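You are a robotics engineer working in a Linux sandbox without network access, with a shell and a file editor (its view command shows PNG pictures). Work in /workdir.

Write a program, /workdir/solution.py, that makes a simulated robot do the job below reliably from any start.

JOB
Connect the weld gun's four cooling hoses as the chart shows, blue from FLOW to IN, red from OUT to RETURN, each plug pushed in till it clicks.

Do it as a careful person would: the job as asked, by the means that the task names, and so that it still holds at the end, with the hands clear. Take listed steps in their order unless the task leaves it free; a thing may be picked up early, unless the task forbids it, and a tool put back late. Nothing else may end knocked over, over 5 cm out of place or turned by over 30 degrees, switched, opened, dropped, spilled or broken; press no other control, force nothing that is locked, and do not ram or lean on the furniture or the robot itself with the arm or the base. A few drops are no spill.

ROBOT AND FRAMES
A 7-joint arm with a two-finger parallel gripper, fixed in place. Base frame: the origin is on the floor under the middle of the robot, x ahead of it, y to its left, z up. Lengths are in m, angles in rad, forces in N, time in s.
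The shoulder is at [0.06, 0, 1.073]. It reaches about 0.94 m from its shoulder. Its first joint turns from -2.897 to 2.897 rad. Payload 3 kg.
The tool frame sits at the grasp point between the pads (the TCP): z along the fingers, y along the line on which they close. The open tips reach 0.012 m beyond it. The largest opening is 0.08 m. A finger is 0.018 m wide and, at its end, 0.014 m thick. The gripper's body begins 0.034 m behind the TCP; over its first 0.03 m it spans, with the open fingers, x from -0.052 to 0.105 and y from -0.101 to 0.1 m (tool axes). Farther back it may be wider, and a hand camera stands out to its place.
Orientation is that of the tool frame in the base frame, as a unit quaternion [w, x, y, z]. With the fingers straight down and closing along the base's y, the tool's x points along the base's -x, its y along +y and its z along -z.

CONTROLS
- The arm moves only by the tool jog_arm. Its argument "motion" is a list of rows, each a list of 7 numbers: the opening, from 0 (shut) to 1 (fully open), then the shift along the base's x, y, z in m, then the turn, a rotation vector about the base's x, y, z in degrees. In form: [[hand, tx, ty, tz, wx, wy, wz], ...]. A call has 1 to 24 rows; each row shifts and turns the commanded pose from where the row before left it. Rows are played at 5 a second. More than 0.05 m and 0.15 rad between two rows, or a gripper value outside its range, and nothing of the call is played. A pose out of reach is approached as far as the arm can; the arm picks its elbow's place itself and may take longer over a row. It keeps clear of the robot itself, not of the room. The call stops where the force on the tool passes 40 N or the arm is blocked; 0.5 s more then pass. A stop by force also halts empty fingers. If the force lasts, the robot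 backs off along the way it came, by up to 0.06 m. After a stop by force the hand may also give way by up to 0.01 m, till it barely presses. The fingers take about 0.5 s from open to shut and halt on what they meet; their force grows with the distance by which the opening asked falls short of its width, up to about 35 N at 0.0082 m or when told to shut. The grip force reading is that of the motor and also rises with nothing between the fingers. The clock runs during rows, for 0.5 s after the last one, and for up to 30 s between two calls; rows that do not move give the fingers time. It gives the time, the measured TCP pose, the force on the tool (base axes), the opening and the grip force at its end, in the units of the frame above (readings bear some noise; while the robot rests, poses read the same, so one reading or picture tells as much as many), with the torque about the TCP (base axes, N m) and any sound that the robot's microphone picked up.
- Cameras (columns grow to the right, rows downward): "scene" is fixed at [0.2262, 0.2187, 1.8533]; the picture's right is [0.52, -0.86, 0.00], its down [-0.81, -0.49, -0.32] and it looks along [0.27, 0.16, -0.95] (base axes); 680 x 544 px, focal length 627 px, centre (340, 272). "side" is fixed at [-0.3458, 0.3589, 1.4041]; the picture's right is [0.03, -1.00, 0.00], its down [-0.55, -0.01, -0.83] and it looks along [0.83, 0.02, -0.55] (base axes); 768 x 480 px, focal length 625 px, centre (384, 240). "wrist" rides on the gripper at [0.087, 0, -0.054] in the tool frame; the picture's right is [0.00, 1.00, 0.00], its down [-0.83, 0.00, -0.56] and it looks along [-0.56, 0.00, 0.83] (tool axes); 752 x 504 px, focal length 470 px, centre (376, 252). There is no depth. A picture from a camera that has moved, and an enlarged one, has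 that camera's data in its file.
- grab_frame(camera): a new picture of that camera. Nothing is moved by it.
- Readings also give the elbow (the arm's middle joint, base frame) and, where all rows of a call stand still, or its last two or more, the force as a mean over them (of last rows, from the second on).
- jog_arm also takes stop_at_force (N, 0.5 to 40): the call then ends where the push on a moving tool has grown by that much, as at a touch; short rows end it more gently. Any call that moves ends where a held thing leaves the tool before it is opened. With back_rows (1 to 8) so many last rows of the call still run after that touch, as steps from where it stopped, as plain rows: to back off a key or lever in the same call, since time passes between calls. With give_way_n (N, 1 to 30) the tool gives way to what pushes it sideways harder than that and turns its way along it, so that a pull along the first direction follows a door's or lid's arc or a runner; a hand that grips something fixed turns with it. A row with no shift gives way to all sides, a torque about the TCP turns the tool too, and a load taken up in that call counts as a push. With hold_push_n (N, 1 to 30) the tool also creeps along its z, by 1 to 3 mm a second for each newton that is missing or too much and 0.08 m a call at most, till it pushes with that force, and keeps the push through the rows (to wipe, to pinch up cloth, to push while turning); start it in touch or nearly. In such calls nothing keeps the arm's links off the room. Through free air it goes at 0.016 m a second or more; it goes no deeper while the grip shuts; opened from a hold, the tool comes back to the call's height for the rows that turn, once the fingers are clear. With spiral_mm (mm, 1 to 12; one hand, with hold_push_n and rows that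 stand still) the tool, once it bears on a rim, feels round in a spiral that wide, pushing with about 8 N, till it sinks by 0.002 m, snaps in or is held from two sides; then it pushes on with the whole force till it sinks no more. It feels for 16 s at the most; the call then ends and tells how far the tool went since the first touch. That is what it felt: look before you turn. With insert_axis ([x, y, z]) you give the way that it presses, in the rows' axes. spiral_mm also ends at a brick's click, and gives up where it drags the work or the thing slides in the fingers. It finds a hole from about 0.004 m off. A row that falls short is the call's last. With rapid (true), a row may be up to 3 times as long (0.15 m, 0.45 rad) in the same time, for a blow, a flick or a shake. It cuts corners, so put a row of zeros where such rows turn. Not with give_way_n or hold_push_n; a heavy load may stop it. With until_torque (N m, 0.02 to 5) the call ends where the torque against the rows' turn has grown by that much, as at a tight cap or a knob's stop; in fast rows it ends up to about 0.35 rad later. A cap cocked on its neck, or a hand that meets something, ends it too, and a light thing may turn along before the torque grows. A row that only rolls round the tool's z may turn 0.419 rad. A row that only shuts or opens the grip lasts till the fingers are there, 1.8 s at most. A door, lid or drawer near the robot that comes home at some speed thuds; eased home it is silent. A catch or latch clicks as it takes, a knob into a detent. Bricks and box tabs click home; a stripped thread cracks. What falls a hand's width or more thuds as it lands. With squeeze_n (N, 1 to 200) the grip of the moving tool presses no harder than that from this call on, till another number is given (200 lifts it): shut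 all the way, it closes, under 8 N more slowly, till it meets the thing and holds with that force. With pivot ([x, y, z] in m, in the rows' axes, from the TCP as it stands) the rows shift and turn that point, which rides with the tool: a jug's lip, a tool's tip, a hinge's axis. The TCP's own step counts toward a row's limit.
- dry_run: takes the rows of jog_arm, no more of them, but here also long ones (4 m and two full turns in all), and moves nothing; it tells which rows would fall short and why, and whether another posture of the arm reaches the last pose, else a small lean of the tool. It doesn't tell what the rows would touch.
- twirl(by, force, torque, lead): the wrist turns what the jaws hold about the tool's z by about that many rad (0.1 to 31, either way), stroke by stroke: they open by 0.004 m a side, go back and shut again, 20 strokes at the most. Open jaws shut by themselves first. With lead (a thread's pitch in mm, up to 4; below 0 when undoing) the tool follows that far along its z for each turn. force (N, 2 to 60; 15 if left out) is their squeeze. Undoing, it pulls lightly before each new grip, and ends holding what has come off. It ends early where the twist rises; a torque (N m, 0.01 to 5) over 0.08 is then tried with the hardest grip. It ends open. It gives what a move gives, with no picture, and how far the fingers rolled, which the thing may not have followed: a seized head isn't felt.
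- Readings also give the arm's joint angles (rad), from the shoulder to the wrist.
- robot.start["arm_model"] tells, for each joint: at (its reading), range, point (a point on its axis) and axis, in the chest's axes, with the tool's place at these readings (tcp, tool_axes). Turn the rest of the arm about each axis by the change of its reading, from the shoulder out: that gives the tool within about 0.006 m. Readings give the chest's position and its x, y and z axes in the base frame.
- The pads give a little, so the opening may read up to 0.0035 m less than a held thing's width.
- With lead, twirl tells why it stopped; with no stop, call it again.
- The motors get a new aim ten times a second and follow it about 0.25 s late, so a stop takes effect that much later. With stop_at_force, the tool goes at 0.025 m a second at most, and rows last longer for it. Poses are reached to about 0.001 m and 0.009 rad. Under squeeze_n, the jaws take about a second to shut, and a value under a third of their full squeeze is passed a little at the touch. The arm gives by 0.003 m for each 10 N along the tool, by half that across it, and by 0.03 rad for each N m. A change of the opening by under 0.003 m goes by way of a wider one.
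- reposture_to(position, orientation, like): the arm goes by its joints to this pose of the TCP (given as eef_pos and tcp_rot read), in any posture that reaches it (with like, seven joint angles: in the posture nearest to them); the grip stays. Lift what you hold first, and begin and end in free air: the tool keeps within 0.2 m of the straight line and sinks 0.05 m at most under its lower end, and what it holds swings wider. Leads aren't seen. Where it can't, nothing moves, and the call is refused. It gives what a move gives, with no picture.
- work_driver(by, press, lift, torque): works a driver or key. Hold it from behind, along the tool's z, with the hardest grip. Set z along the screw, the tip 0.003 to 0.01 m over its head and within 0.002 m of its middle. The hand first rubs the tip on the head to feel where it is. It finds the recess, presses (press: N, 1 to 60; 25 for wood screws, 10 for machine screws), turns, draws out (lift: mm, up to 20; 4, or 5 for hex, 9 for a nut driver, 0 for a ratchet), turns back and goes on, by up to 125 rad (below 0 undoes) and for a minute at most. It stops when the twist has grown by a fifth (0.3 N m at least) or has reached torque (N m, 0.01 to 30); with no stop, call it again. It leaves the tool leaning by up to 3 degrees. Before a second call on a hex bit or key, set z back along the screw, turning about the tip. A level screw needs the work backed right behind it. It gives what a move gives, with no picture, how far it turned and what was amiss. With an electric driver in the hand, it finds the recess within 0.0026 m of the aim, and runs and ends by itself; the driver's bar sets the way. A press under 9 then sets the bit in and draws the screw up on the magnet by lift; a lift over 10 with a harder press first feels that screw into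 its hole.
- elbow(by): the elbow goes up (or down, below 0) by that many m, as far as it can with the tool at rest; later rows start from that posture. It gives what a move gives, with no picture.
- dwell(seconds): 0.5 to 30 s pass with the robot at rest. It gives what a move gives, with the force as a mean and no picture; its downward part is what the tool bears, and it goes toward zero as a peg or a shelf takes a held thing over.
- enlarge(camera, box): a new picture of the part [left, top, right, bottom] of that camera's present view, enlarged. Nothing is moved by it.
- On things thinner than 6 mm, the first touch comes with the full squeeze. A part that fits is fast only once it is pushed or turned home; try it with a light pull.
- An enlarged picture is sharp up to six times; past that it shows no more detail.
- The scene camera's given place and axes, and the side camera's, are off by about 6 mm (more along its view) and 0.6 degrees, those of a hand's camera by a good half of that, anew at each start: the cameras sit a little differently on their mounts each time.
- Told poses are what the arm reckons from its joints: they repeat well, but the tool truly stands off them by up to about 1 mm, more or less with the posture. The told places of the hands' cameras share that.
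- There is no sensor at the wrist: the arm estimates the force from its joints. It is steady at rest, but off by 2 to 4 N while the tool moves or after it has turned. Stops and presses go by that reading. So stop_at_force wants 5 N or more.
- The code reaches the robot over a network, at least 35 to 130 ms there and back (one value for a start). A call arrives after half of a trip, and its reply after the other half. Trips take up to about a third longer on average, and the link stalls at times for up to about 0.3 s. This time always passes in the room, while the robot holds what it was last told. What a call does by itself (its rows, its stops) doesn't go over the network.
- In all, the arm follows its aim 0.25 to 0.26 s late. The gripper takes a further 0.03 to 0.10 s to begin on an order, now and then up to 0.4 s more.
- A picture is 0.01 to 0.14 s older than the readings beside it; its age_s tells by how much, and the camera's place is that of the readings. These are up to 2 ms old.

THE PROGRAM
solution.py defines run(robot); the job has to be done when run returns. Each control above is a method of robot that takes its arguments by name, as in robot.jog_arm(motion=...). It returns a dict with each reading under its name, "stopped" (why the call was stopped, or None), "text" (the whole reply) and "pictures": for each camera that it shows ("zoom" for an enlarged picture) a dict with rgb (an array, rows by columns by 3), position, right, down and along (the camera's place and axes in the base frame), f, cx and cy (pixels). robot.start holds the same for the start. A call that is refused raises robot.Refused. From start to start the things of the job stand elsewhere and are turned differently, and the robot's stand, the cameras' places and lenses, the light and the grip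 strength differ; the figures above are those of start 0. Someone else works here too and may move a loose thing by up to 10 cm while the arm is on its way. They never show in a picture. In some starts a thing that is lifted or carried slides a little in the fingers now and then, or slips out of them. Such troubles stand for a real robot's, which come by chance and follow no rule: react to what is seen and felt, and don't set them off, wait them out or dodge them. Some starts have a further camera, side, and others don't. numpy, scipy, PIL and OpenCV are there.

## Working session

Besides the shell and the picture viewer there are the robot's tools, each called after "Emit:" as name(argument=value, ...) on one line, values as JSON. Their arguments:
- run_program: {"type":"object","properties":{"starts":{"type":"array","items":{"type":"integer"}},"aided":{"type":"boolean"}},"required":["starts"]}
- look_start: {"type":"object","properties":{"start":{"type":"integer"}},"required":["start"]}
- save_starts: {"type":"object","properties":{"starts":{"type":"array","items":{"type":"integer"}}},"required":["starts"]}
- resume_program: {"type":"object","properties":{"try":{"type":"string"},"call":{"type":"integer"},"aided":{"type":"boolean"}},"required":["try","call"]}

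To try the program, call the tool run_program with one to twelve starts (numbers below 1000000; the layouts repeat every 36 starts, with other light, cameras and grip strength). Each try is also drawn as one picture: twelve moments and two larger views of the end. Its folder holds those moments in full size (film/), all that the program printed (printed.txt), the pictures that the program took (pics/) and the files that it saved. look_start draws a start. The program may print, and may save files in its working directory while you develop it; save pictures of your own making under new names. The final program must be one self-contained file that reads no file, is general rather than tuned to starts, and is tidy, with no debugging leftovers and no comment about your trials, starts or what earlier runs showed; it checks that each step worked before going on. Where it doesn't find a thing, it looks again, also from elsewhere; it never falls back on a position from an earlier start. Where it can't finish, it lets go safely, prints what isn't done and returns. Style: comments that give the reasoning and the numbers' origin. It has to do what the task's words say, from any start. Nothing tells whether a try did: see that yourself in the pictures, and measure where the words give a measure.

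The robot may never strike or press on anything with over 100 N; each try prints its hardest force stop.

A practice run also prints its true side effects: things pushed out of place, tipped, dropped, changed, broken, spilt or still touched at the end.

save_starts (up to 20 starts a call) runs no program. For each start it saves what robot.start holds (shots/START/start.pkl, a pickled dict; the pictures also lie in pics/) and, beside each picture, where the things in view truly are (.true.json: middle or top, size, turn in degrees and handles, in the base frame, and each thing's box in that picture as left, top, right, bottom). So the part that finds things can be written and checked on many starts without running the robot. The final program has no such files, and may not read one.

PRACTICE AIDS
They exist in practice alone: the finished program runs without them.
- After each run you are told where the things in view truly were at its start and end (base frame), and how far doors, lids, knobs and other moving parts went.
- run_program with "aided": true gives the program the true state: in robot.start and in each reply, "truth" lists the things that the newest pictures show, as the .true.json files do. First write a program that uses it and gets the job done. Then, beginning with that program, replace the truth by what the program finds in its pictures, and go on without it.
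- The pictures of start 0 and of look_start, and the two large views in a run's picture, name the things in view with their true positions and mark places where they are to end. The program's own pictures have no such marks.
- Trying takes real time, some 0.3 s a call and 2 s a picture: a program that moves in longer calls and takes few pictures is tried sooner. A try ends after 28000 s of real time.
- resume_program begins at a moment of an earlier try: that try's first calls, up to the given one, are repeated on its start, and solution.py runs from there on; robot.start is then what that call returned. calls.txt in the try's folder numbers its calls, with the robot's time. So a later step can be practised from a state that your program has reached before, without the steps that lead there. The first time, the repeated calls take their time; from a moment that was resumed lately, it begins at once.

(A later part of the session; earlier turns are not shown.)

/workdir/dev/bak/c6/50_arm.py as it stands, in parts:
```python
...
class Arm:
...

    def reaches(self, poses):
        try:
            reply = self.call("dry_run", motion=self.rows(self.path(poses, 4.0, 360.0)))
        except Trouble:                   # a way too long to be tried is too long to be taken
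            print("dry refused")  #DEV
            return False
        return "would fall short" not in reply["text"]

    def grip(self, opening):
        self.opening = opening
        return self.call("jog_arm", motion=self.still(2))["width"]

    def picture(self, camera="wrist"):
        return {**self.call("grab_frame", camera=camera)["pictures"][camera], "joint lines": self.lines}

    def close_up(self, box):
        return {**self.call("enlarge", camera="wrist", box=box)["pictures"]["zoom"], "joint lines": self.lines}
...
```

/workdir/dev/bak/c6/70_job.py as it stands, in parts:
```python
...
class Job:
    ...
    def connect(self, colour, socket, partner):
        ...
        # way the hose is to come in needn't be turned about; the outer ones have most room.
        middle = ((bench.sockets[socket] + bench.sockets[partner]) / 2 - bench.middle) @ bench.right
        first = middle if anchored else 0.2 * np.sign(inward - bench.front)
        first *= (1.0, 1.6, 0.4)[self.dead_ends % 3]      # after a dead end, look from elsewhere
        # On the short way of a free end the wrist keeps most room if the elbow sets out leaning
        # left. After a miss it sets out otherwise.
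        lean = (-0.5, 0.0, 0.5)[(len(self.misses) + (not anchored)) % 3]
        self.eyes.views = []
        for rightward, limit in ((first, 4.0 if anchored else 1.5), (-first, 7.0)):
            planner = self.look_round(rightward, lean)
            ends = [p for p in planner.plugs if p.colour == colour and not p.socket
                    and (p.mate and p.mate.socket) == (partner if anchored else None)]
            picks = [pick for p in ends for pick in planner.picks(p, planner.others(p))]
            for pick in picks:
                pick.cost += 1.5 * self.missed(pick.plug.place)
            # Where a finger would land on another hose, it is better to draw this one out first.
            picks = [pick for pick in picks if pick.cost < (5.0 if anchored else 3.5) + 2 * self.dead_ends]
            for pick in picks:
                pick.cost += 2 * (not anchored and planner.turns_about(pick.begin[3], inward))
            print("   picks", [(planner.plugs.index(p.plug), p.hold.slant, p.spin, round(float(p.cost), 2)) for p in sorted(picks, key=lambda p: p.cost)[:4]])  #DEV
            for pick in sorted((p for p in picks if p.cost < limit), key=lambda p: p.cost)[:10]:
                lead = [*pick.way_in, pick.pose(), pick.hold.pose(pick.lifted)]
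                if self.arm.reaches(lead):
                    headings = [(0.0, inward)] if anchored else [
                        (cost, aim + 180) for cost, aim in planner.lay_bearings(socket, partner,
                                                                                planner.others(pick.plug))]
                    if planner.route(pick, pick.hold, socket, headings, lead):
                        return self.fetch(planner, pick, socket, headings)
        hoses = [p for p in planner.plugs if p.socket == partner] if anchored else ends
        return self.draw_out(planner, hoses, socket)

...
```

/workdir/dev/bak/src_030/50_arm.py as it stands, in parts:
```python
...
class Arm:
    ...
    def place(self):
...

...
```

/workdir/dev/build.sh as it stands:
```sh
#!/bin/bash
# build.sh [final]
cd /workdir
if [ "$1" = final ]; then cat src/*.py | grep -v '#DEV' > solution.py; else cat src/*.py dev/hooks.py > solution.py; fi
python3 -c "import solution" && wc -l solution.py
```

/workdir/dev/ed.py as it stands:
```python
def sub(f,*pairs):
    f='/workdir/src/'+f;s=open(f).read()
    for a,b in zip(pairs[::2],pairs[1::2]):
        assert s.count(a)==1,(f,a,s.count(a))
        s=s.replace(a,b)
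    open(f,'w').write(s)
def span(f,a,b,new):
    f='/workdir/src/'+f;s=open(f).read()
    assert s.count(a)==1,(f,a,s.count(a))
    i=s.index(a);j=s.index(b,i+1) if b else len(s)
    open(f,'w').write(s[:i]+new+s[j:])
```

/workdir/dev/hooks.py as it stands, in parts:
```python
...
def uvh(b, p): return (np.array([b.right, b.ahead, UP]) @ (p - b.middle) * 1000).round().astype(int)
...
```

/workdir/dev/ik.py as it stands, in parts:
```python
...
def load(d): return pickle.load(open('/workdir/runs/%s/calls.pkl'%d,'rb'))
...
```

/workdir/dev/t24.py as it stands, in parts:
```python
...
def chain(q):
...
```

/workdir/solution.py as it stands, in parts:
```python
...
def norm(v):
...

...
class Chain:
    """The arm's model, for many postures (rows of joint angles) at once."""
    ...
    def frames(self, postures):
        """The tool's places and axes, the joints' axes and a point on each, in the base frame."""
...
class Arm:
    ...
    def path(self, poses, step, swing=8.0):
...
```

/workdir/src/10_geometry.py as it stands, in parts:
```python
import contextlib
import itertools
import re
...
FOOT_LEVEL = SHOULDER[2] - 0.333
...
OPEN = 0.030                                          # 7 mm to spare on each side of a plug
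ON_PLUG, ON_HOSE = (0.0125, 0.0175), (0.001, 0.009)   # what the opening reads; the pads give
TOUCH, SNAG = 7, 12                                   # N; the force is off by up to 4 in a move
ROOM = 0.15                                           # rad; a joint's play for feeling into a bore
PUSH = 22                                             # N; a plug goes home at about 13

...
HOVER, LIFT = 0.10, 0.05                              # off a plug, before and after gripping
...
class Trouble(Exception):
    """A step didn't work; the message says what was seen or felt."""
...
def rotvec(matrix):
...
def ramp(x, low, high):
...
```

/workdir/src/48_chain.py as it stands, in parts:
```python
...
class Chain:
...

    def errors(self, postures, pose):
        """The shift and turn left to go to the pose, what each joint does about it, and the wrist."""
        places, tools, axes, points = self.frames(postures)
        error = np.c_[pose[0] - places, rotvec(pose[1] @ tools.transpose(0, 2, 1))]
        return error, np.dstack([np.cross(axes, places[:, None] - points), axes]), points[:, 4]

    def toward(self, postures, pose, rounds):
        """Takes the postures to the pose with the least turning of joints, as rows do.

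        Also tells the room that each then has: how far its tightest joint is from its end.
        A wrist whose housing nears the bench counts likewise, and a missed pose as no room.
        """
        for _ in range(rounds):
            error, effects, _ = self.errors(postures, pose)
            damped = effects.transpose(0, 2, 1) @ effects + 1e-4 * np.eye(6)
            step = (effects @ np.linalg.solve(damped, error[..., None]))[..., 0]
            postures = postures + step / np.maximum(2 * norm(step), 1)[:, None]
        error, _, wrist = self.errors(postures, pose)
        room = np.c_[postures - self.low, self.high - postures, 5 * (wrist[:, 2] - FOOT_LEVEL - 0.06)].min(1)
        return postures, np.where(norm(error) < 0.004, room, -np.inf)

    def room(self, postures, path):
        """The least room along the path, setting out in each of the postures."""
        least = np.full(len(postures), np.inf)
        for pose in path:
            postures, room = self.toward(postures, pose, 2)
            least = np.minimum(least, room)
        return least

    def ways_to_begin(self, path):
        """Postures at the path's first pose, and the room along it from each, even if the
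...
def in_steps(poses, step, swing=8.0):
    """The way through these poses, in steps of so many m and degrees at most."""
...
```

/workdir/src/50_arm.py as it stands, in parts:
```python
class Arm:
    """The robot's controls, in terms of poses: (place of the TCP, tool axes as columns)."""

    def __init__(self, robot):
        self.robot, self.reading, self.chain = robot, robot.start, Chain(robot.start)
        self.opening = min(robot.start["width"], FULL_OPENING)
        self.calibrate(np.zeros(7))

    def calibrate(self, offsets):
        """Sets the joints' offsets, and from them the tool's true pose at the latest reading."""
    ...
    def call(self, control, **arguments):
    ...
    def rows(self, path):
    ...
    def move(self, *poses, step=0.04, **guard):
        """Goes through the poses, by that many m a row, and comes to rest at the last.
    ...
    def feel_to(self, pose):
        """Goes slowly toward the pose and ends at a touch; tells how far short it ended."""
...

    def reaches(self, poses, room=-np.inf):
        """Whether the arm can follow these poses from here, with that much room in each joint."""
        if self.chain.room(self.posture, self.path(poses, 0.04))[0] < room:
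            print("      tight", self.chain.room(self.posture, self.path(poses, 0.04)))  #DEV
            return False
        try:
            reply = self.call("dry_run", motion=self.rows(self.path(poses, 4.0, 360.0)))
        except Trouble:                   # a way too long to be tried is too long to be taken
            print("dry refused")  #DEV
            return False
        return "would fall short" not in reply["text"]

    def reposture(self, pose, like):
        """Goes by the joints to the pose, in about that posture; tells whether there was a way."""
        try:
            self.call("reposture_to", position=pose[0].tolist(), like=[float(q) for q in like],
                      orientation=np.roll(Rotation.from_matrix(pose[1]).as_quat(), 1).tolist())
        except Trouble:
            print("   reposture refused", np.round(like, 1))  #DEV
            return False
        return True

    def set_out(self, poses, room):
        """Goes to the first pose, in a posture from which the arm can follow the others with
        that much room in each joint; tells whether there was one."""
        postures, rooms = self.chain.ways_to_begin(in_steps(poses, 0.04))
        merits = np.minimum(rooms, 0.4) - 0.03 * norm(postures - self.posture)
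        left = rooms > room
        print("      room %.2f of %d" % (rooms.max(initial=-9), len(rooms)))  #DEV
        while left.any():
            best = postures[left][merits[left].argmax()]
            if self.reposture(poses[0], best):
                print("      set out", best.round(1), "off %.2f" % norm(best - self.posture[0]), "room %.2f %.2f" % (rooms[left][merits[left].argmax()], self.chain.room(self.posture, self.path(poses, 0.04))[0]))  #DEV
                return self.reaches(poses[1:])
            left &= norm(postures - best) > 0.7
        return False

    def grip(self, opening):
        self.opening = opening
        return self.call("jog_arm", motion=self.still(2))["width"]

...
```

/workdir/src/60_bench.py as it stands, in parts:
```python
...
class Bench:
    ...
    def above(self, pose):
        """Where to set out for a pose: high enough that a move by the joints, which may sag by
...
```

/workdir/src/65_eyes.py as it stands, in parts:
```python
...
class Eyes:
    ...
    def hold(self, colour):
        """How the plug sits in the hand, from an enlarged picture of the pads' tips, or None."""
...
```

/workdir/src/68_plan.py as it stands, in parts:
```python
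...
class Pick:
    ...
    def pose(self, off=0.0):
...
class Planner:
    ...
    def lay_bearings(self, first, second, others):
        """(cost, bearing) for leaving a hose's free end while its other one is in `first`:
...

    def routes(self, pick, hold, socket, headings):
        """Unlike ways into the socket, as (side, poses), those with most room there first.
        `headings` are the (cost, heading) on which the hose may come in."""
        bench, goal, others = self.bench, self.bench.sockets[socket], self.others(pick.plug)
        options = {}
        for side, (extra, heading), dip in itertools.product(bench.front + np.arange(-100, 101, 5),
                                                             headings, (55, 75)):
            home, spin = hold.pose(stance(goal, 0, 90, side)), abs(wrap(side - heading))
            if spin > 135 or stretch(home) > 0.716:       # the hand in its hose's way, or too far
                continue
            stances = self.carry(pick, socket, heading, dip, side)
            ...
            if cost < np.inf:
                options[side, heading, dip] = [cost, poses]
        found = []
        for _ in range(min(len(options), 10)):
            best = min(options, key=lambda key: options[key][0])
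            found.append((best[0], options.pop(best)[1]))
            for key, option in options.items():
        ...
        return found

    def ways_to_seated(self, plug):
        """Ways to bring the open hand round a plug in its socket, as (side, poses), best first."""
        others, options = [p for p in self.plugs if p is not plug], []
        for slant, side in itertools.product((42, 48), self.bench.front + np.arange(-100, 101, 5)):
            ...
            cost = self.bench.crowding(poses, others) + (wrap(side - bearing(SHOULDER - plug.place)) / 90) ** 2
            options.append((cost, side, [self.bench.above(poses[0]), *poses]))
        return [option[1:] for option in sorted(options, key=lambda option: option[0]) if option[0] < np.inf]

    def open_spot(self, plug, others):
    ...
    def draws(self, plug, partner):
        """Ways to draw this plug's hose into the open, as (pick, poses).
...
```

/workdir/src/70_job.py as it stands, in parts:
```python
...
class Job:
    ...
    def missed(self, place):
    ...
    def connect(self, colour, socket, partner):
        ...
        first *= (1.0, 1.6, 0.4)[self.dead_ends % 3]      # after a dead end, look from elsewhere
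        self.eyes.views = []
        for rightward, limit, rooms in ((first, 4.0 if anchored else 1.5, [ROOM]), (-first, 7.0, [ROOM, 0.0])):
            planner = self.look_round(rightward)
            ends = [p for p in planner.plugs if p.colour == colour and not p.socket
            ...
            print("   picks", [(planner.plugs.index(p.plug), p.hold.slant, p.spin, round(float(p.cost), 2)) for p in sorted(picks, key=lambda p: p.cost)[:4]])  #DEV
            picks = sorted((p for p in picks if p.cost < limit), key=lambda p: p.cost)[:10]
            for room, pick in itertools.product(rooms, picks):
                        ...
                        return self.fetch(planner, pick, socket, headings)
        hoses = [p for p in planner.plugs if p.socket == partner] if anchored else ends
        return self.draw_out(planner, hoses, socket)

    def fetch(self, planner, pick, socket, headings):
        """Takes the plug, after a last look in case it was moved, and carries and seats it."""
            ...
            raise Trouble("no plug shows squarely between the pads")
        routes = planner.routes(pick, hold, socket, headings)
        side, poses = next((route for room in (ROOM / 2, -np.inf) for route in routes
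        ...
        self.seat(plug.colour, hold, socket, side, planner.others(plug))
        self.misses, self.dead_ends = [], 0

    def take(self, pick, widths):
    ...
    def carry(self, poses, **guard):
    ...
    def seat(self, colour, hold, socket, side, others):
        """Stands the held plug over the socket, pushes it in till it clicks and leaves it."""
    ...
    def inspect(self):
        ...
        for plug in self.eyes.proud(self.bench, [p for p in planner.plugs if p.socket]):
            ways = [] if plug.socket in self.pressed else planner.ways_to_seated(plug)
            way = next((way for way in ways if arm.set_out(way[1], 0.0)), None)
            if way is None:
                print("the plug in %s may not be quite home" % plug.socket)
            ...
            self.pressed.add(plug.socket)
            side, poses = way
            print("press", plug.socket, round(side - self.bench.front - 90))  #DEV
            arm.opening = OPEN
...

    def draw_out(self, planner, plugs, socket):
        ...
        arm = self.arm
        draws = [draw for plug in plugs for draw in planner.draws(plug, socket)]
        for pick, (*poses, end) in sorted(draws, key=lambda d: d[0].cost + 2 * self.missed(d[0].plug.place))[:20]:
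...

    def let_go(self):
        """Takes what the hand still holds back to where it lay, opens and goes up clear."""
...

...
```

```bash
cd /workdir && dev/build.sh && python3 - <<'E'
import sys;sys.path.insert(0,'/workdir');sys.path.insert(0,'/workdir/dev')
import solution as S,time,numpy as np,glob,cv2
from ik3 import *
s,J=load('047_start9');c=S.Chain(s)
o=pickle.load(open('runs/049_start9/rep.pkl','rb'))
Q=np.array([x[0] for x in o]);ok=np.array([x[1] for x in o]);off=np.array([np.linalg.norm(x[0]-x[2]) for x in o])
P=c.frames(Q)[3]
print(len(o),ok.sum(),np.percentile(off[ok],[50,90,100]))
for i in np.argsort(P[:,2,0]):
    if not ok[i] or P[i,2,0]<-.09 or off[i]>.3: print(int(ok[i]),P[i,2],P[i,3],Q[i].round(1),round(off[i],2))
E
```

```text
1611 solution.py
182 156 [0.089 0.188 3.458]
0 [-0.235 -0.067  1.163] [-0.235 -0.001  1.213] [ 0.2 -1.3  0.9  2.5  0.7  1.1 -2. ] 2.75
0 [-0.208 -0.101  1.206] [-0.209 -0.035  1.255] [ 0.4 -1.1  0.8  2.5  0.5  1.  -1.9] 2.52
0 [-0.196 -0.113  1.221] [-0.196 -0.047  1.27 ] [ 0.4 -1.1  0.8  2.5  0.4  0.9 -1.9] 2.41
0 [-0.183  0.131  1.226] [-0.131  0.18   1.267] [ 2.6  1.1 -2.2  2.2  0.4  1.4  1.1] 3.48
0 [-0.183  0.165  1.189] [-0.131  0.211  1.234] [-0.6 -1.2  0.9  2.   0.9  1.9  0. ] 2.32
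0 [-0.18   0.182  1.168] [-0.128  0.228  1.212] [-0.6 -1.3  1.   2.2  0.6  1.5  1. ] 2.22
0 [-0.178  0.103  1.253] [-0.127  0.154  1.292] [-0.4 -1.   1.   2.2  0.3  1.4  1.2] 2.03
0 [-0.178  0.151  1.216] [-0.127  0.211  1.239] [ 2.6  1.1 -1.9  1.8  0.8  1.4 -2. ] 3.52
0 [-0.173  0.203  1.139] [-0.121  0.248  1.185] [-0.7 -1.4  1.   2.2  0.7  1.6  0.9] 2.29
0 [-0.171  0.213  1.106] [-0.12   0.262  1.147] [-0.7 -1.5  1.   1.7  1.1  1.7 -2.2] 3.47
0 [-0.167  0.214  1.123] [-0.116  0.258  1.17 ] [ 2.4  1.4 -2.2  2.2  0.7  1.6  0.9] 3.48
0 [-0.167  0.212  1.133] [-0.116  0.252  1.184] [ 2.4  1.4 -2.3  2.   1.   2.1 -0.1] 3.4
0 [-0.163  0.22   1.114] [-0.112  0.263  1.162] [ 2.4  1.4 -2.2  2.2  0.7  1.6  0.9] 3.52
0 [-0.157  0.115  1.272] [-0.109  0.18   1.287] [-0.5 -0.9  1.3  1.8  0.5  1.3 -1.9] 2.93
1 [-0.156  0.046  1.299] [-0.105  0.1    1.336] [-0.2 -0.8  0.9  2.2  0.1  1.3  1.4] 0.02
0 [-0.151  0.17   1.236] [-0.09   0.217  1.265] [-0.7 -1.   1.1  1.7  1.   2.1 -2.3] 3.47
0 [-0.15   0.19   1.213] [-0.089  0.241  1.235] [-0.7 -1.1  1.3  1.3  1.2  1.9 -1.7] 3.37
0 [-0.149  0.235  1.101] [-0.1    0.272  1.156] [-0.8 -1.5  0.8  2.   1.1  2.2 -0.1] 2.72
0 [-0.143  0.224  1.165] [-0.083  0.261  1.207] [ 2.3  1.3 -2.1  1.7  1.2  2.3 -2.4] 4.07
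0 [-0.143  0.242  1.076] [-0.093  0.284  1.127] [-0.9 -1.6  0.9  2.2  0.8  1.7  0.8] 2.48
1 [-0.141  0.136  1.275] [-0.082  0.189  1.298] [-0.6 -0.9  1.2  1.7  0.9  1.9 -2.2] 0.13
1 [-0.141  0.021  1.316] [-0.091  0.075  1.352] [-0.1 -0.7  0.8  2.2  0.   1.3  1.5] 0.01
1 [-0.139  0.023  1.317] [-0.092  0.083  1.35 ] [-0.1 -0.7  0.9  2.1  0.5  1.5  0.4] 0.04
1 [-0.139  0.245  1.086] [-0.091  0.281  1.143] [ 2.3  1.5 -2.3  2.   1.2  2.2 -0.2] 3.46
1 [-0.138  0.163  1.257] [-0.081  0.222  1.267] [ 2.5  0.9 -1.7  1.4  1.   1.8 -1.6] 0.13
0 [-0.135  0.244  1.124] [-0.078  0.279  1.172] [-0.9 -1.4  0.9  1.3  1.6  2.2 -1.7] 3.76
0 [-0.13   0.253  1.075] [-0.084  0.287  1.134] [-0.9 -1.6  0.8  2.   1.2  2.3 -0.2] 2.85
0 [-0.125 -0.157  1.275] [-0.123 -0.093  1.326] [-2.4  0.9 -2.5  2.6  0.   0.9 -1.6] 4.96
1 [-0.119  0.136  1.295] [-0.052  0.169  1.329] [-0.6 -0.8  1.   2.1  0.6  1.6  0.1] 0.05
0 [-0.112  0.265  1.088] [-0.062  0.294  1.147] [-1.  -1.5  0.8  1.3  1.8  2.3 -1.7] 3.92
1 [-0.112 -0.019  1.337] [-0.063  0.038  1.373] [ 0.1 -0.6  0.7  2.2 -0.1  1.3  1.6] 0.02
1 [-0.107  0.08   1.329] [-0.041  0.118  1.36 ] [-0.4 -0.6  0.9  2.1  0.5  1.5  0.3] 0.03
1 [-0.107  0.268  1.096] [-0.054  0.296  1.152] [ 2.1  1.5 -2.3  1.7  1.5  2.5 -2.4] 2.94
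1 [-0.107  0.079  1.33 ] [-0.041  0.117  1.361] [-0.4 -0.6  0.9  2.1  0.5  1.5  0.3] 0.04
1 [-0.096  0.252  1.182] [-0.031  0.273  1.228] [-1.  -1.2  0.9  2.   1.   1.9 -0.1] 0.04
1 [-0.091  0.202  1.264] [-0.02   0.241  1.279] [-0.9 -0.9  1.3  1.5  1.3  2.3 -0.6] 0.11
1 [-0.026  0.304  1.084] [0.032 0.318 1.141] [ 1.8  1.5 -2.3  2.   1.2  2.2 -0.3] 3.41
1 [-0.026  0.304  1.07 ] [0.03  0.321 1.128] [-1.3 -1.6  0.8  1.6  2.3  3.  -0.4] 0.78
1 [0.046 0.008 1.388] [0.067 0.088 1.387] [ 2.6  0.1 -1.3  1.8 -0.4  1.2 -1.2] 0.41
1 [0.049 0.007 1.389] [0.069 0.087 1.387] [ 2.6  0.  -1.2  1.8 -0.4  1.2 -1.2] 0.45
0 [0.225 0.092 1.326] [0.194 0.168 1.318] [-2.6 -0.6 -1.7  1.4 -0.6  1.6 -0.8] 4.62
0 [ 0.272 -0.147  1.255] [ 0.27  -0.084  1.308] [-0.6  1.   2.5  2.4 -1.2  1.6 -0.7] 3.63
0 [0.288 0.216 1.11 ] [0.24  0.258 1.162] [-2.4 -1.5 -0.9  1.3 -1.6  2.2 -0.5] 4.59
1 [ 0.37  -0.057  1.09 ] [0.379 0.006 1.143] [-0.2  1.5  2.3  1.6 -1.7  2.1  1.8] 1.16
1 [0.375 0.018 1.089] [0.369 0.064 1.157] [ 0.1  1.5  2.5  0.9 -1.6  2.5 -0.3] 0.57
```

```bash
cd /workdir && python3 - <<'E'
exec(open('/workdir/dev/ed.py').read())
span('48_chain.py','    def errors(self','    def room(self','''    def errors(self, postures, pose):
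        """The shift and turn still to go to the pose, each joint's effect on them, and its place."""
        places, tools, axes, points = self.frames(postures)
        error = np.c_[pose[0] - places, rotvec(pose[1] @ tools.transpose(0, 2, 1))]
        return error, np.dstack([np.cross(axes, places[:, None] - points), axes]), points

    def toward(self, postures, pose, rounds):
        """Takes the postures to the pose with the least turning of joints, as rows do.

        Also tells the room that each then has: how far its tightest joint is from its end.
        At 0.2 m to the rad, the same goes for the wrist's housing (radius 0.06) over the bench,
        and for the elbow before the back of the robot's stand, behind which nothing was seen.
        """
        for _ in range(rounds):
            error, effects, _ = self.errors(postures, pose)
            damped = effects.transpose(0, 2, 1) @ effects + 1e-4 * np.eye(6)
            step = (effects @ np.linalg.solve(damped, error[..., None]))[..., 0]
            postures = postures + step / np.maximum(2 * norm(step), 1)[:, None]
        error, _, points = self.errors(postures, pose)
        room = np.c_[postures - self.low, self.high - postures,
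                     (points[:, 4, 2] - FOOT_LEVEL - 0.06) / 0.2, (points[:, 2, 0] + 0.15) / 0.2]
        return postures, np.where(norm(error) < 0.004, room.min(1), -np.inf)

''')
span('50_arm.py','    def reaches(','    def reposture(','''    def reaches(self, poses):
        try:
            reply = self.call("dry_run", motion=self.rows(self.path(poses, 4.0, 360.0)))
        except Trouble:                   # a way too long to be tried is too long to be taken
            print("dry refused")  #DEV
            return False
        return "would fall short" not in reply["text"]

    def choose(self, ways):
        """The best of these ways that the arm can follow as it stands, or None."""
        rooms = [self.chain.room(self.posture, self.path(way.poses, 0.04))[0] for way in ways]
        order = np.argsort([way.cost + tightness(room) for way, room in zip(ways, rooms)])
        print("      choose", [(int(k), round(float(ways[k].cost), 1), round(float(rooms[k]), 2)) for k in order[:3]])  #DEV
        return next((ways[k] for k in order if self.reaches(ways[k].poses)), None)

''')
span('50_arm.py','    def set_out(','    def grip(','''    def set_out(self, ways, least_room=0.0):
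        """Chooses a way and the posture to begin it in, and goes there; returns the way or None.

        Rows leave the elbow to itself, so the posture at the outset decides whether a joint
        will run into its end. A way's postures are worked out only when its turn comes.
        """
        queue = sorted((way.cost, k, []) for k, way in enumerate(ways))
        while queue:
            cost, k, posture = heapq.heappop(queue)
            poses = ways[k].poses
            if not posture:
                postures, rooms = self.chain.ways_to_begin(in_steps(poses, 0.04))
                costs = cost + tightness(rooms) + 0.2 * norm(postures - self.posture)
                left = rooms > least_room
                print("      room %d cost %.1f room %.2f" % (k, cost, rooms.max(initial=-9)))  #DEV
                while left.any():
                    best = np.where(left, costs, np.inf).argmin()
                    heapq.heappush(queue, (costs[best], k, postures[best].tolist()))
                    left &= norm(postures - postures[best]) > 1.0
            elif self.reposture(poses[0], posture) and self.reaches(poses[1:]):
                print("      set out", k, np.round(posture, 1), "off %.2f" % norm(posture - self.posture[0]), "room %.2f" % self.chain.room(self.posture, self.path(poses, 0.04))[0])  #DEV
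                return ways[k]
        return None

''')
sub('50_arm.py','''class Arm:
''','''def tightness(room):
    """What it costs that a joint has only so much room; feeling into a bore uses up to 0.2 rad."""
    return 2 * ramp(-room, -0.25, 0.0) ** 2 + ramp(-room, 0.0, 0.3)


# A way for the hand to go, with its cost and what else its maker needs to know of it.
Way = collections.namedtuple("Way", "cost poses detail")


class Arm:
''')
sub('10_geometry.py','''ROOM = 0.15                                           # rad; a joint's play for feeling into a bore
''','','import contextlib\n','import collections\nimport contextlib\nimport heapq\n')
sub('68_plan.py','''    def routes(self, pick, hold, socket, headings):
        """Unlike ways into the socket, as (side, poses), those with most room there first.
        `headings` are the (cost, heading) on which the hose may come in."""
''','''    def routes(self, pick, hold, socket, headings, lead=()):
        """Ten good but unlike Ways into the socket after the poses in `lead`, each with the
        hand's side. `headings` are the (cost, heading) on which the hose may come in."""
''','[cost, poses]\n','[cost, Way(cost, [*lead, *poses], side)]\n','found.append((best[0], options.pop(best)[1]))','found.append(options.pop(best)[1])',
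'''a plug in its socket, as (side, poses), best first."""
        others, options =''','''a plug in its socket, each with the hand's side."""
        others, ways =''','''            options.append((cost, side, [self.bench.above(poses[0]), *poses]))
        return [option[1:] for option in sorted(options, key=lambda option: option[0]) if option[0] < np.inf]
''','''            ways.append(Way(cost, [self.bench.above(poses[0]), *poses], side))
        return [way for way in ways if way.cost < np.inf]
''')
sub('70_job.py','''        for rightward, limit, rooms in ((first, 4.0 if anchored else 1.5, [ROOM]), (-first, 7.0, [ROOM, 0.0])):
''','''        for rightward, limit in ((first, 4.0 if anchored else 1.5), (-first, 7.0)):
''','''        self.eyes.views = []
        for rightward''','''        least_room = -0.1 * (len(self.misses) + self.dead_ends)   # at need, the arm finds a way itself
        self.eyes.views = []
        for rightward''')
span('70_job.py','            picks = sorted((p for p in picks if p.cost < limit)','        hoses = [p for','''            for pick in sorted((p for p in picks if p.cost < limit), key=lambda p: p.cost)[:10]:
                lead = [*pick.way_in, pick.hold.pose(pick.lifted)]
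                if (self.arm.chain.ways_to_begin(in_steps(lead, 0.04))[1] > 0).any():
                    headings = [(0.0, inward)] if anchored else [
                        (cost, aim + 180) for cost, aim in planner.lay_bearings(socket, partner,
                                                                                planner.others(pick.plug))]
                    if self.arm.set_out(planner.routes(pick, pick.hold, socket, headings, lead), least_room):
                        return self.fetch(planner, pick, socket, headings)
''')
span('70_job.py','        routes = planner.routes(pick, hold','        self.misses, self.dead_ends = [], 0','''        way = arm.choose(planner.routes(pick, hold, socket, headings))
        if way is None:
            raise Trouble("the plug sits in the hand so that it can't be seated")
        print("   route side %.0f" % (way.detail - self.bench.front - 90))  #DEV
        self.carry(way.poses[:-1])
        self.seat(plug.colour, hold, socket, way.detail, planner.others(plug))
''')
sub('70_job.py','''            ways = [] if plug.socket in self.pressed else planner.ways_to_seated(plug)
            way = next((way for way in ways if arm.set_out(way[1], 0.0)), None)
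''','''            way = None if plug.socket in self.pressed else arm.set_out(planner.ways_to_seated(plug))
''','side, poses = way\n','_, poses, side = way\n')
span('70_job.py','        draws = [draw for plug','    def let_go(','''        ways = [Way(pick.cost + 2 * self.missed(pick.plug.place), [*pick.way_in, *poses], pick)
                for plug in plugs for pick, poses in planner.draws(plug, socket)]
        way = arm.set_out(sorted(ways, key=lambda way: way.cost)[:20])
        if way is None:
            self.misses, self.dead_ends = [], self.dead_ends + 1
            raise Trouble("no hose for %s can be seen where the hand can take it" % socket)
        pick = way.detail
        *poses, end = way.poses[len(pick.way_in):]
        print("draw", uvh(self.bench, pick.begin[:3]), pick.begin[3:].round(), uvh(self.bench, end[0]), pick.hold.slant, round(pick.cost, 2))  #DEV
        self.misses.append(pick.plug.place)
        arm.opening = OPEN
        arm.move(pick.pose(HOVER))
        self.take(pick, ON_HOSE)
        self.carry(poses, stop_at_force=SNAG)
        arm.feel_to(end)
        self.trail = []
        arm.grip(OPEN)
        # A hose that springs back clings to a finger; it comes off on the way back.
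        arm.move(*[(place - 0.05 * axes[:, 2], axes) for place, axes in poses[::-1]], step=0.025, stop_at_force=SNAG)
        self.let_go()

''')
E
dev/build.sh; cat > dev/post.sh <<'E'
#!/bin/bash
# one line per start: per step room at set out / after the pick
cd /workdir
for d in runs/$1_*; do echo -n "${d#runs/*_} "; grep "^==\|set out\|refused\|choose\| dry \|out of reach" $d/log.txt | grep -v ' elbow ' | sed -E "s/^== \('[a-z]+', '(.)[a-zA-Z]* (.).*/|\1\2/; s/^== None.*/|/; s/.*set out ([0-9]+) .* room (.*)/\1:\2/; s/.*choose \[\(([0-9]+), [^,]*, ([^)]*)\).*/>\1:\2/; s/.*refused.*/REF/; s/.* dry .*/DRY/; s/.*out of reach.*/OOR/; s/0\././" | tr '\n' ' '; echo; done
E
chmod +x dev/post.sh
```

```text
1633 solution.py
```

Emit:
run_program(starts=[3976,28,3899,0,4,19,32,35])

```text
start 3976: the program ran to its end; ended at 746 s after 348 calls; force stops 0; side effects: none; picture: runs/050_start3976/film.png
truly, at the start (base frame, m): blue hose middle [0.174, 0.427, 0.744]; blue hose plug middle [0.044, 0.554, 0.748], turned -134.0 degrees; blue hose plug middle [0.302, 0.299, 0.748], turned -134.0 degrees; red hose middle [0.296, 0.454, 0.749]; red hose plug middle [0.149, 0.557, 0.748], turned -127.0 degrees; red hose plug middle [0.437, 0.339, 0.748], turned -127.0 degrees; blue hose middle [0.513, 0.254, 0.744]; blue hose plug middle [0.376, 0.373, 0.748], turned -129.0 degrees; blue hose plug middle [0.655, 0.142, 0.748], turned -129.0 degrees; red hose middle [0.524, 0.16, 0.744]; red hose plug middle [0.361, 0.237, 0.748], turned -115.0 degrees; red hose plug middle [0.687, 0.081, 0.748], turned -115.0 degrees
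truly, at the end (base frame, m): blue hose middle [0.414, 0.51, 0.911]; blue hose plug middle [0.379, 0.582, 0.831], turned 130.0 degrees; blue hose plug middle [0.448, 0.428, 0.809], turned 87.0 degrees; red hose middle [0.605, 0.352, 0.902]; red hose plug middle [0.639, 0.281, 0.815], turned 137.0 degrees; red hose plug middle [0.544, 0.423, 0.809], turned -130.0 degrees; blue hose middle [0.569, 0.34, 0.901]; blue hose plug middle [0.599, 0.32, 0.815], turned -127.0 degrees; blue hose plug middle [0.5, 0.378, 0.809], turned 123.0 degrees; red hose middle [0.417, 0.512, 0.909]; red hose plug middle [0.337, 0.54, 0.831], turned 155.0 degrees; red hose plug middle [0.493, 0.474, 0.809], turned 101.0 degrees
draw [-287 -148    4] [-39.   0. -39.] [-368 -165   20] 0.0 0.32
draw [300 -89   4] [-39.   0. -39.] [ 279 -165   20] 0.0 0.88
all four hoses are connected

start 28: the program ran to its end; ended at 643 s after 321 calls; force stops 0; side effects: none; picture: runs/050_start28/film.png
truly, at the start (base frame, m): blue hose middle [0.211, 0.582, 0.747]; blue hose plug middle [0.137, 0.745, 0.748], turned 27.0 degrees; blue hose plug middle [0.272, 0.411, 0.748], turned 179.0 degrees; red hose middle [0.207, 0.491, 0.746]; red hose plug middle [0.062, 0.597, 0.749], turned 87.0 degrees; red hose plug middle [0.364, 0.399, 0.749], turned 125.0 degrees; blue hose middle [0.656, 0.221, 0.744]; blue hose plug middle [0.508, 0.324, 0.748], turned -124.0 degrees; blue hose plug middle [0.804, 0.116, 0.748], turned -124.0 degrees; red hose middle [0.472, 0.236, 0.744]; red hose plug middle [0.348, 0.369, 0.748], turned -136.0 degrees; red hose plug middle [0.594, 0.102, 0.748], turned -136.0 degrees
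truly, at the end (base frame, m): blue hose middle [0.448, 0.552, 0.907]; blue hose plug middle [0.484, 0.464, 0.809], turned 148.0 degrees; blue hose plug middle [0.415, 0.617, 0.831], turned 34.0 degrees; red hose middle [0.632, 0.378, 0.902]; red hose plug middle [0.58, 0.458, 0.809], turned 44.0 degrees; red hose plug middle [0.674, 0.316, 0.815], turned -62.0 degrees; blue hose middle [0.575, 0.401, 0.907]; blue hose plug middle [0.634, 0.355, 0.815], turned -145.0 degrees; blue hose plug middle [0.535, 0.413, 0.809], turned 31.0 degrees; red hose middle [0.457, 0.536, 0.909]; red hose plug middle [0.529, 0.509, 0.809], turned -13.0 degrees; red hose plug middle [0.373, 0.575, 0.831], turned -13.0 degrees
draw [424 -53   4] [-36.   0. -36.] [ 377 -165   20] 0.0 0.42
all four hoses are connected

start 3899: the program ran to its end; ended at 572 s after 293 calls; force stops 0; side effects: none; picture: runs/050_start3899/film.png
truly, at the start (base frame, m): blue hose middle [0.288, 0.311, 0.744]; blue hose plug middle [0.17, 0.448, 0.748], turned -138.0 degrees; blue hose plug middle [0.405, 0.173, 0.748], turned -139.0 degrees; red hose middle [0.349, 0.436, 0.744]; red hose plug middle [0.268, 0.597, 0.748], turned -153.0 degrees; red hose plug middle [0.429, 0.273, 0.748], turned -153.0 degrees; blue hose middle [0.611, 0.133, 0.744]; blue hose plug middle [0.507, 0.281, 0.748], turned -144.0 degrees; blue hose plug middle [0.714, -0.016, 0.748], turned -144.0 degrees; red hose middle [0.62, -0.019, 0.744]; red hose plug middle [0.492, 0.109, 0.748], turned -134.0 degrees; red hose plug middle [0.746, -0.148, 0.748], turned -134.0 degrees
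truly, at the end (base frame, m): blue hose middle [0.647, 0.266, 0.906]; blue hose plug middle [0.605, 0.272, 0.809], turned -144.0 degrees; blue hose plug middle [0.705, 0.215, 0.815], turned 58.0 degrees; red hose middle [0.687, 0.255, 0.9]; red hose plug middle [0.745, 0.175, 0.815], turned -56.0 degrees; red hose plug middle [0.65, 0.317, 0.809], turned 33.0 degrees; blue hose middle [0.52, 0.398, 0.913]; blue hose plug middle [0.486, 0.476, 0.831], turned 129.0 degrees; blue hose plug middle [0.554, 0.322, 0.809], turned 85.0 degrees; red hose middle [0.52, 0.403, 0.911]; red hose plug middle [0.443, 0.433, 0.831], turned 160.0 degrees; red hose plug middle [0.6, 0.368, 0.809], turned 84.0 degrees
all four hoses are connected

start 0: the program ran to its end; ended at 453 s after 259 calls; force stops 0; side effects: none; picture: runs/050_start0/film.png
truly, at the start (base frame, m): blue hose middle [0.295, 0.593, 0.744]; blue hose plug middle [0.206, 0.751, 0.748], turned -150.0 degrees; blue hose plug middle [0.383, 0.435, 0.748], turned -150.0 degrees; red hose middle [0.359, 0.609, 0.744]; red hose plug middle [0.271, 0.767, 0.748], turned -150.0 degrees; red hose plug middle [0.446, 0.45, 0.748], turned -150.0 degrees; blue hose middle [0.645, 0.28, 0.744]; blue hose plug middle [0.498, 0.385, 0.748], turned -125.0 degrees; blue hose plug middle [0.791, 0.173, 0.748], turned -125.0 degrees; red hose middle [0.692, 0.141, 0.744]; red hose plug middle [0.582, 0.284, 0.748], turned -142.0 degrees; red hose plug middle [0.8, -0.004, 0.748], turned -142.0 degrees
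truly, at the end (base frame, m): blue hose middle [0.554, 0.563, 0.909]; blue hose plug middle [0.589, 0.499, 0.809], turned -137.0 degrees; blue hose plug middle [0.521, 0.653, 0.831], turned 113.0 degrees; red hose middle [0.545, 0.581, 0.909]; red hose plug middle [0.479, 0.61, 0.831], turned -125.0 degrees; red hose plug middle [0.635, 0.544, 0.809], turned 52.0 degrees; blue hose middle [0.681, 0.439, 0.906]; blue hose plug middle [0.64, 0.448, 0.809], turned -135.0 degrees; blue hose plug middle [0.74, 0.391, 0.815], turned 40.0 degrees; red hose middle [0.725, 0.437, 0.9]; red hose plug middle [0.685, 0.493, 0.809], turned -148.0 degrees; red hose plug middle [0.78, 0.351, 0.815], turned 93.0 degrees
all four hoses are connected

start 4: the program ran to its end; ended at 507 s after 282 calls; force stops 1, the hardest at 40 N; side effects: none; picture: runs/050_start4/film.png
truly, at the start (base frame, m): blue hose middle [0.343, 0.449, 0.744]; blue hose plug middle [0.226, 0.587, 0.748], turned -139.0 degrees; blue hose plug middle [0.459, 0.31, 0.748], turned -139.0 degrees; red hose middle [0.305, 0.595, 0.744]; red hose plug middle [0.18, 0.725, 0.748], turned -135.0 degrees; red hose plug middle [0.43, 0.463, 0.748], turned -135.0 degrees; blue hose middle [0.741, 0.271, 0.744]; blue hose plug middle [0.601, 0.384, 0.748], turned -135.0 degrees; blue hose plug middle [0.854, 0.126, 0.748], turned -135.0 degrees; red hose middle [0.632, 0.308, 0.744]; red hose plug middle [0.495, 0.426, 0.748], turned -130.0 degrees; red hose plug middle [0.768, 0.188, 0.748], turned -130.0 degrees
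truly, at the end (base frame, m): blue hose middle [0.519, 0.598, 0.908]; blue hose plug middle [0.554, 0.534, 0.809], turned -157.0 degrees; blue hose plug middle [0.486, 0.688, 0.831], turned 116.0 degrees; red hose middle [0.51, 0.617, 0.909]; red hose plug middle [0.443, 0.645, 0.831], turned -135.0 degrees; red hose plug middle [0.6, 0.58, 0.809], turned 64.0 degrees; blue hose middle [0.665, 0.465, 0.909]; blue hose plug middle [0.705, 0.426, 0.815], turned 168.0 degrees; blue hose plug middle [0.605, 0.484, 0.809], turned 43.0 degrees; red hose middle [0.695, 0.478, 0.899]; red hose plug middle [0.65, 0.529, 0.809], turned -157.0 degrees; red hose plug middle [0.745, 0.387, 0.815], turned 103.0 degrees
all four hoses are connected

start 19: the program ran to its end; ended at 635 s after 325 calls; force stops 0; side effects: none; picture: runs/050_start19/film.png
truly, at the start (base frame, m): blue hose middle [0.219, 0.51, 0.744]; blue hose plug middle [0.105, 0.65, 0.748], turned -140.0 degrees; blue hose plug middle [0.332, 0.369, 0.748], turned -140.0 degrees; red hose middle [0.31, 0.556, 0.744]; red hose plug middle [0.164, 0.662, 0.748], turned -125.0 degrees; red hose plug middle [0.456, 0.448, 0.748], turned -125.0 degrees; blue hose middle [0.687, 0.263, 0.744]; blue hose plug middle [0.537, 0.363, 0.748], turned -123.0 degrees; blue hose plug middle [0.837, 0.161, 0.748], turned -123.0 degrees; red hose middle [0.589, 0.21, 0.744]; red hose plug middle [0.457, 0.333, 0.748], turned -132.0 degrees; red hose plug middle [0.72, 0.084, 0.748], turned -132.0 degrees
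truly, at the end (base frame, m): blue hose middle [0.449, 0.597, 0.909]; blue hose plug middle [0.484, 0.534, 0.809], turned -99.0 degrees; blue hose plug middle [0.415, 0.688, 0.831], turned 123.0 degrees; red hose middle [0.439, 0.615, 0.909]; red hose plug middle [0.372, 0.645, 0.831], turned -122.0 degrees; red hose plug middle [0.529, 0.58, 0.809], turned 60.0 degrees; blue hose middle [0.578, 0.471, 0.907]; blue hose plug middle [0.634, 0.426, 0.815], turned -168.0 degrees; blue hose plug middle [0.534, 0.484, 0.809], turned 48.0 degrees; red hose middle [0.619, 0.468, 0.901]; red hose plug middle [0.58, 0.529, 0.809], turned -162.0 degrees; red hose plug middle [0.674, 0.387, 0.815], turned 123.0 degrees
draw [ -88 -140    4] [-200.    0. -200.] [ -72 -190   20] 0.0 0.72
draw [469 -47   4] [-35.   0. -35.] [ 380 -165   20] 0.0 0.49
all four hoses are connected

start 32: the program ran to its end; ended at 542 s after 291 calls; force stops 0; side effects: none; picture: runs/050_start32/film.png
truly, at the start (base frame, m): blue hose middle [0.225, 0.602, 0.744]; blue hose plug middle [0.105, 0.738, 0.748], turned -138.0 degrees; blue hose plug middle [0.344, 0.466, 0.748], turned -138.0 degrees; red hose middle [0.281, 0.642, 0.744]; red hose plug middle [0.144, 0.761, 0.748], turned -130.0 degrees; red hose plug middle [0.416, 0.522, 0.748], turned -130.0 degrees; blue hose middle [0.671, 0.309, 0.744]; blue hose plug middle [0.529, 0.422, 0.748], turned -128.0 degrees; blue hose plug middle [0.811, 0.194, 0.748], turned -128.0 degrees; red hose middle [0.579, 0.29, 0.744]; red hose plug middle [0.463, 0.428, 0.748], turned -139.0 degrees; red hose plug middle [0.695, 0.15, 0.748], turned -139.0 degrees
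truly, at the end (base frame, m): blue hose middle [0.484, 0.634, 0.909]; blue hose plug middle [0.519, 0.57, 0.809], turned -121.0 degrees; blue hose plug middle [0.45, 0.723, 0.831], turned 116.0 degrees; red hose middle [0.474, 0.651, 0.909]; red hose plug middle [0.408, 0.681, 0.831], turned -105.0 degrees; red hose plug middle [0.564, 0.615, 0.809], turned 52.0 degrees; blue hose middle [0.61, 0.51, 0.906]; blue hose plug middle [0.57, 0.519, 0.809], turned -135.0 degrees; blue hose plug middle [0.67, 0.462, 0.815], turned 59.0 degrees; red hose middle [0.654, 0.505, 0.901]; red hose plug middle [0.615, 0.564, 0.809], turned -157.0 degrees; red hose plug middle [0.709, 0.422, 0.815], turned 115.0 degrees
draw [ 131 -121    4] [-35.   0. -35.] [ 111 -165   20] 0.0 0.18
all four hoses are connected

start 35: the program ran to its end; ended at 514 s after 282 calls; force stops 0; side effects: none; picture: runs/050_start35/film.png
truly, at the start (base frame, m): blue hose middle [0.33, 0.476, 0.744]; blue hose plug middle [0.204, 0.606, 0.748], turned -135.0 degrees; blue hose plug middle [0.456, 0.345, 0.748], turned -135.0 degrees; red hose middle [0.464, 0.545, 0.744]; red hose plug middle [0.343, 0.679, 0.748], turned -137.0 degrees; red hose plug middle [0.584, 0.409, 0.748], turned -137.0 degrees; blue hose middle [0.72, 0.227, 0.744]; blue hose plug middle [0.571, 0.328, 0.748], turned -123.0 degrees; blue hose plug middle [0.869, 0.123, 0.748], turned -124.0 degrees; red hose middle [0.702, 0.167, 0.744]; red hose plug middle [0.547, 0.262, 0.748], turned -121.0 degrees; red hose plug middle [0.855, 0.071, 0.748], turned -121.0 degrees
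truly, at the end (base frame, m): blue hose middle [0.542, 0.56, 0.907]; blue hose plug middle [0.59, 0.499, 0.809], turned -115.0 degrees; blue hose plug middle [0.521, 0.653, 0.831], turned 113.0 degrees; red hose middle [0.573, 0.574, 0.909]; red hose plug middle [0.478, 0.61, 0.831], turned 76.0 degrees; red hose plug middle [0.635, 0.544, 0.809], turned -135.0 degrees; blue hose middle [0.681, 0.439, 0.906]; blue hose plug middle [0.64, 0.448, 0.809], turned -137.0 degrees; blue hose plug middle [0.74, 0.391, 0.815], turned 36.0 degrees; red hose middle [0.725, 0.436, 0.901]; red hose plug middle [0.686, 0.494, 0.809], turned -152.0 degrees; red hose plug middle [0.78, 0.351, 0.815], turned 99.0 degrees
draw [ -64 -106    4] [-41.   0. -41.] [ -85 -190   20] 0.0 1.12
all four hoses are connected
```

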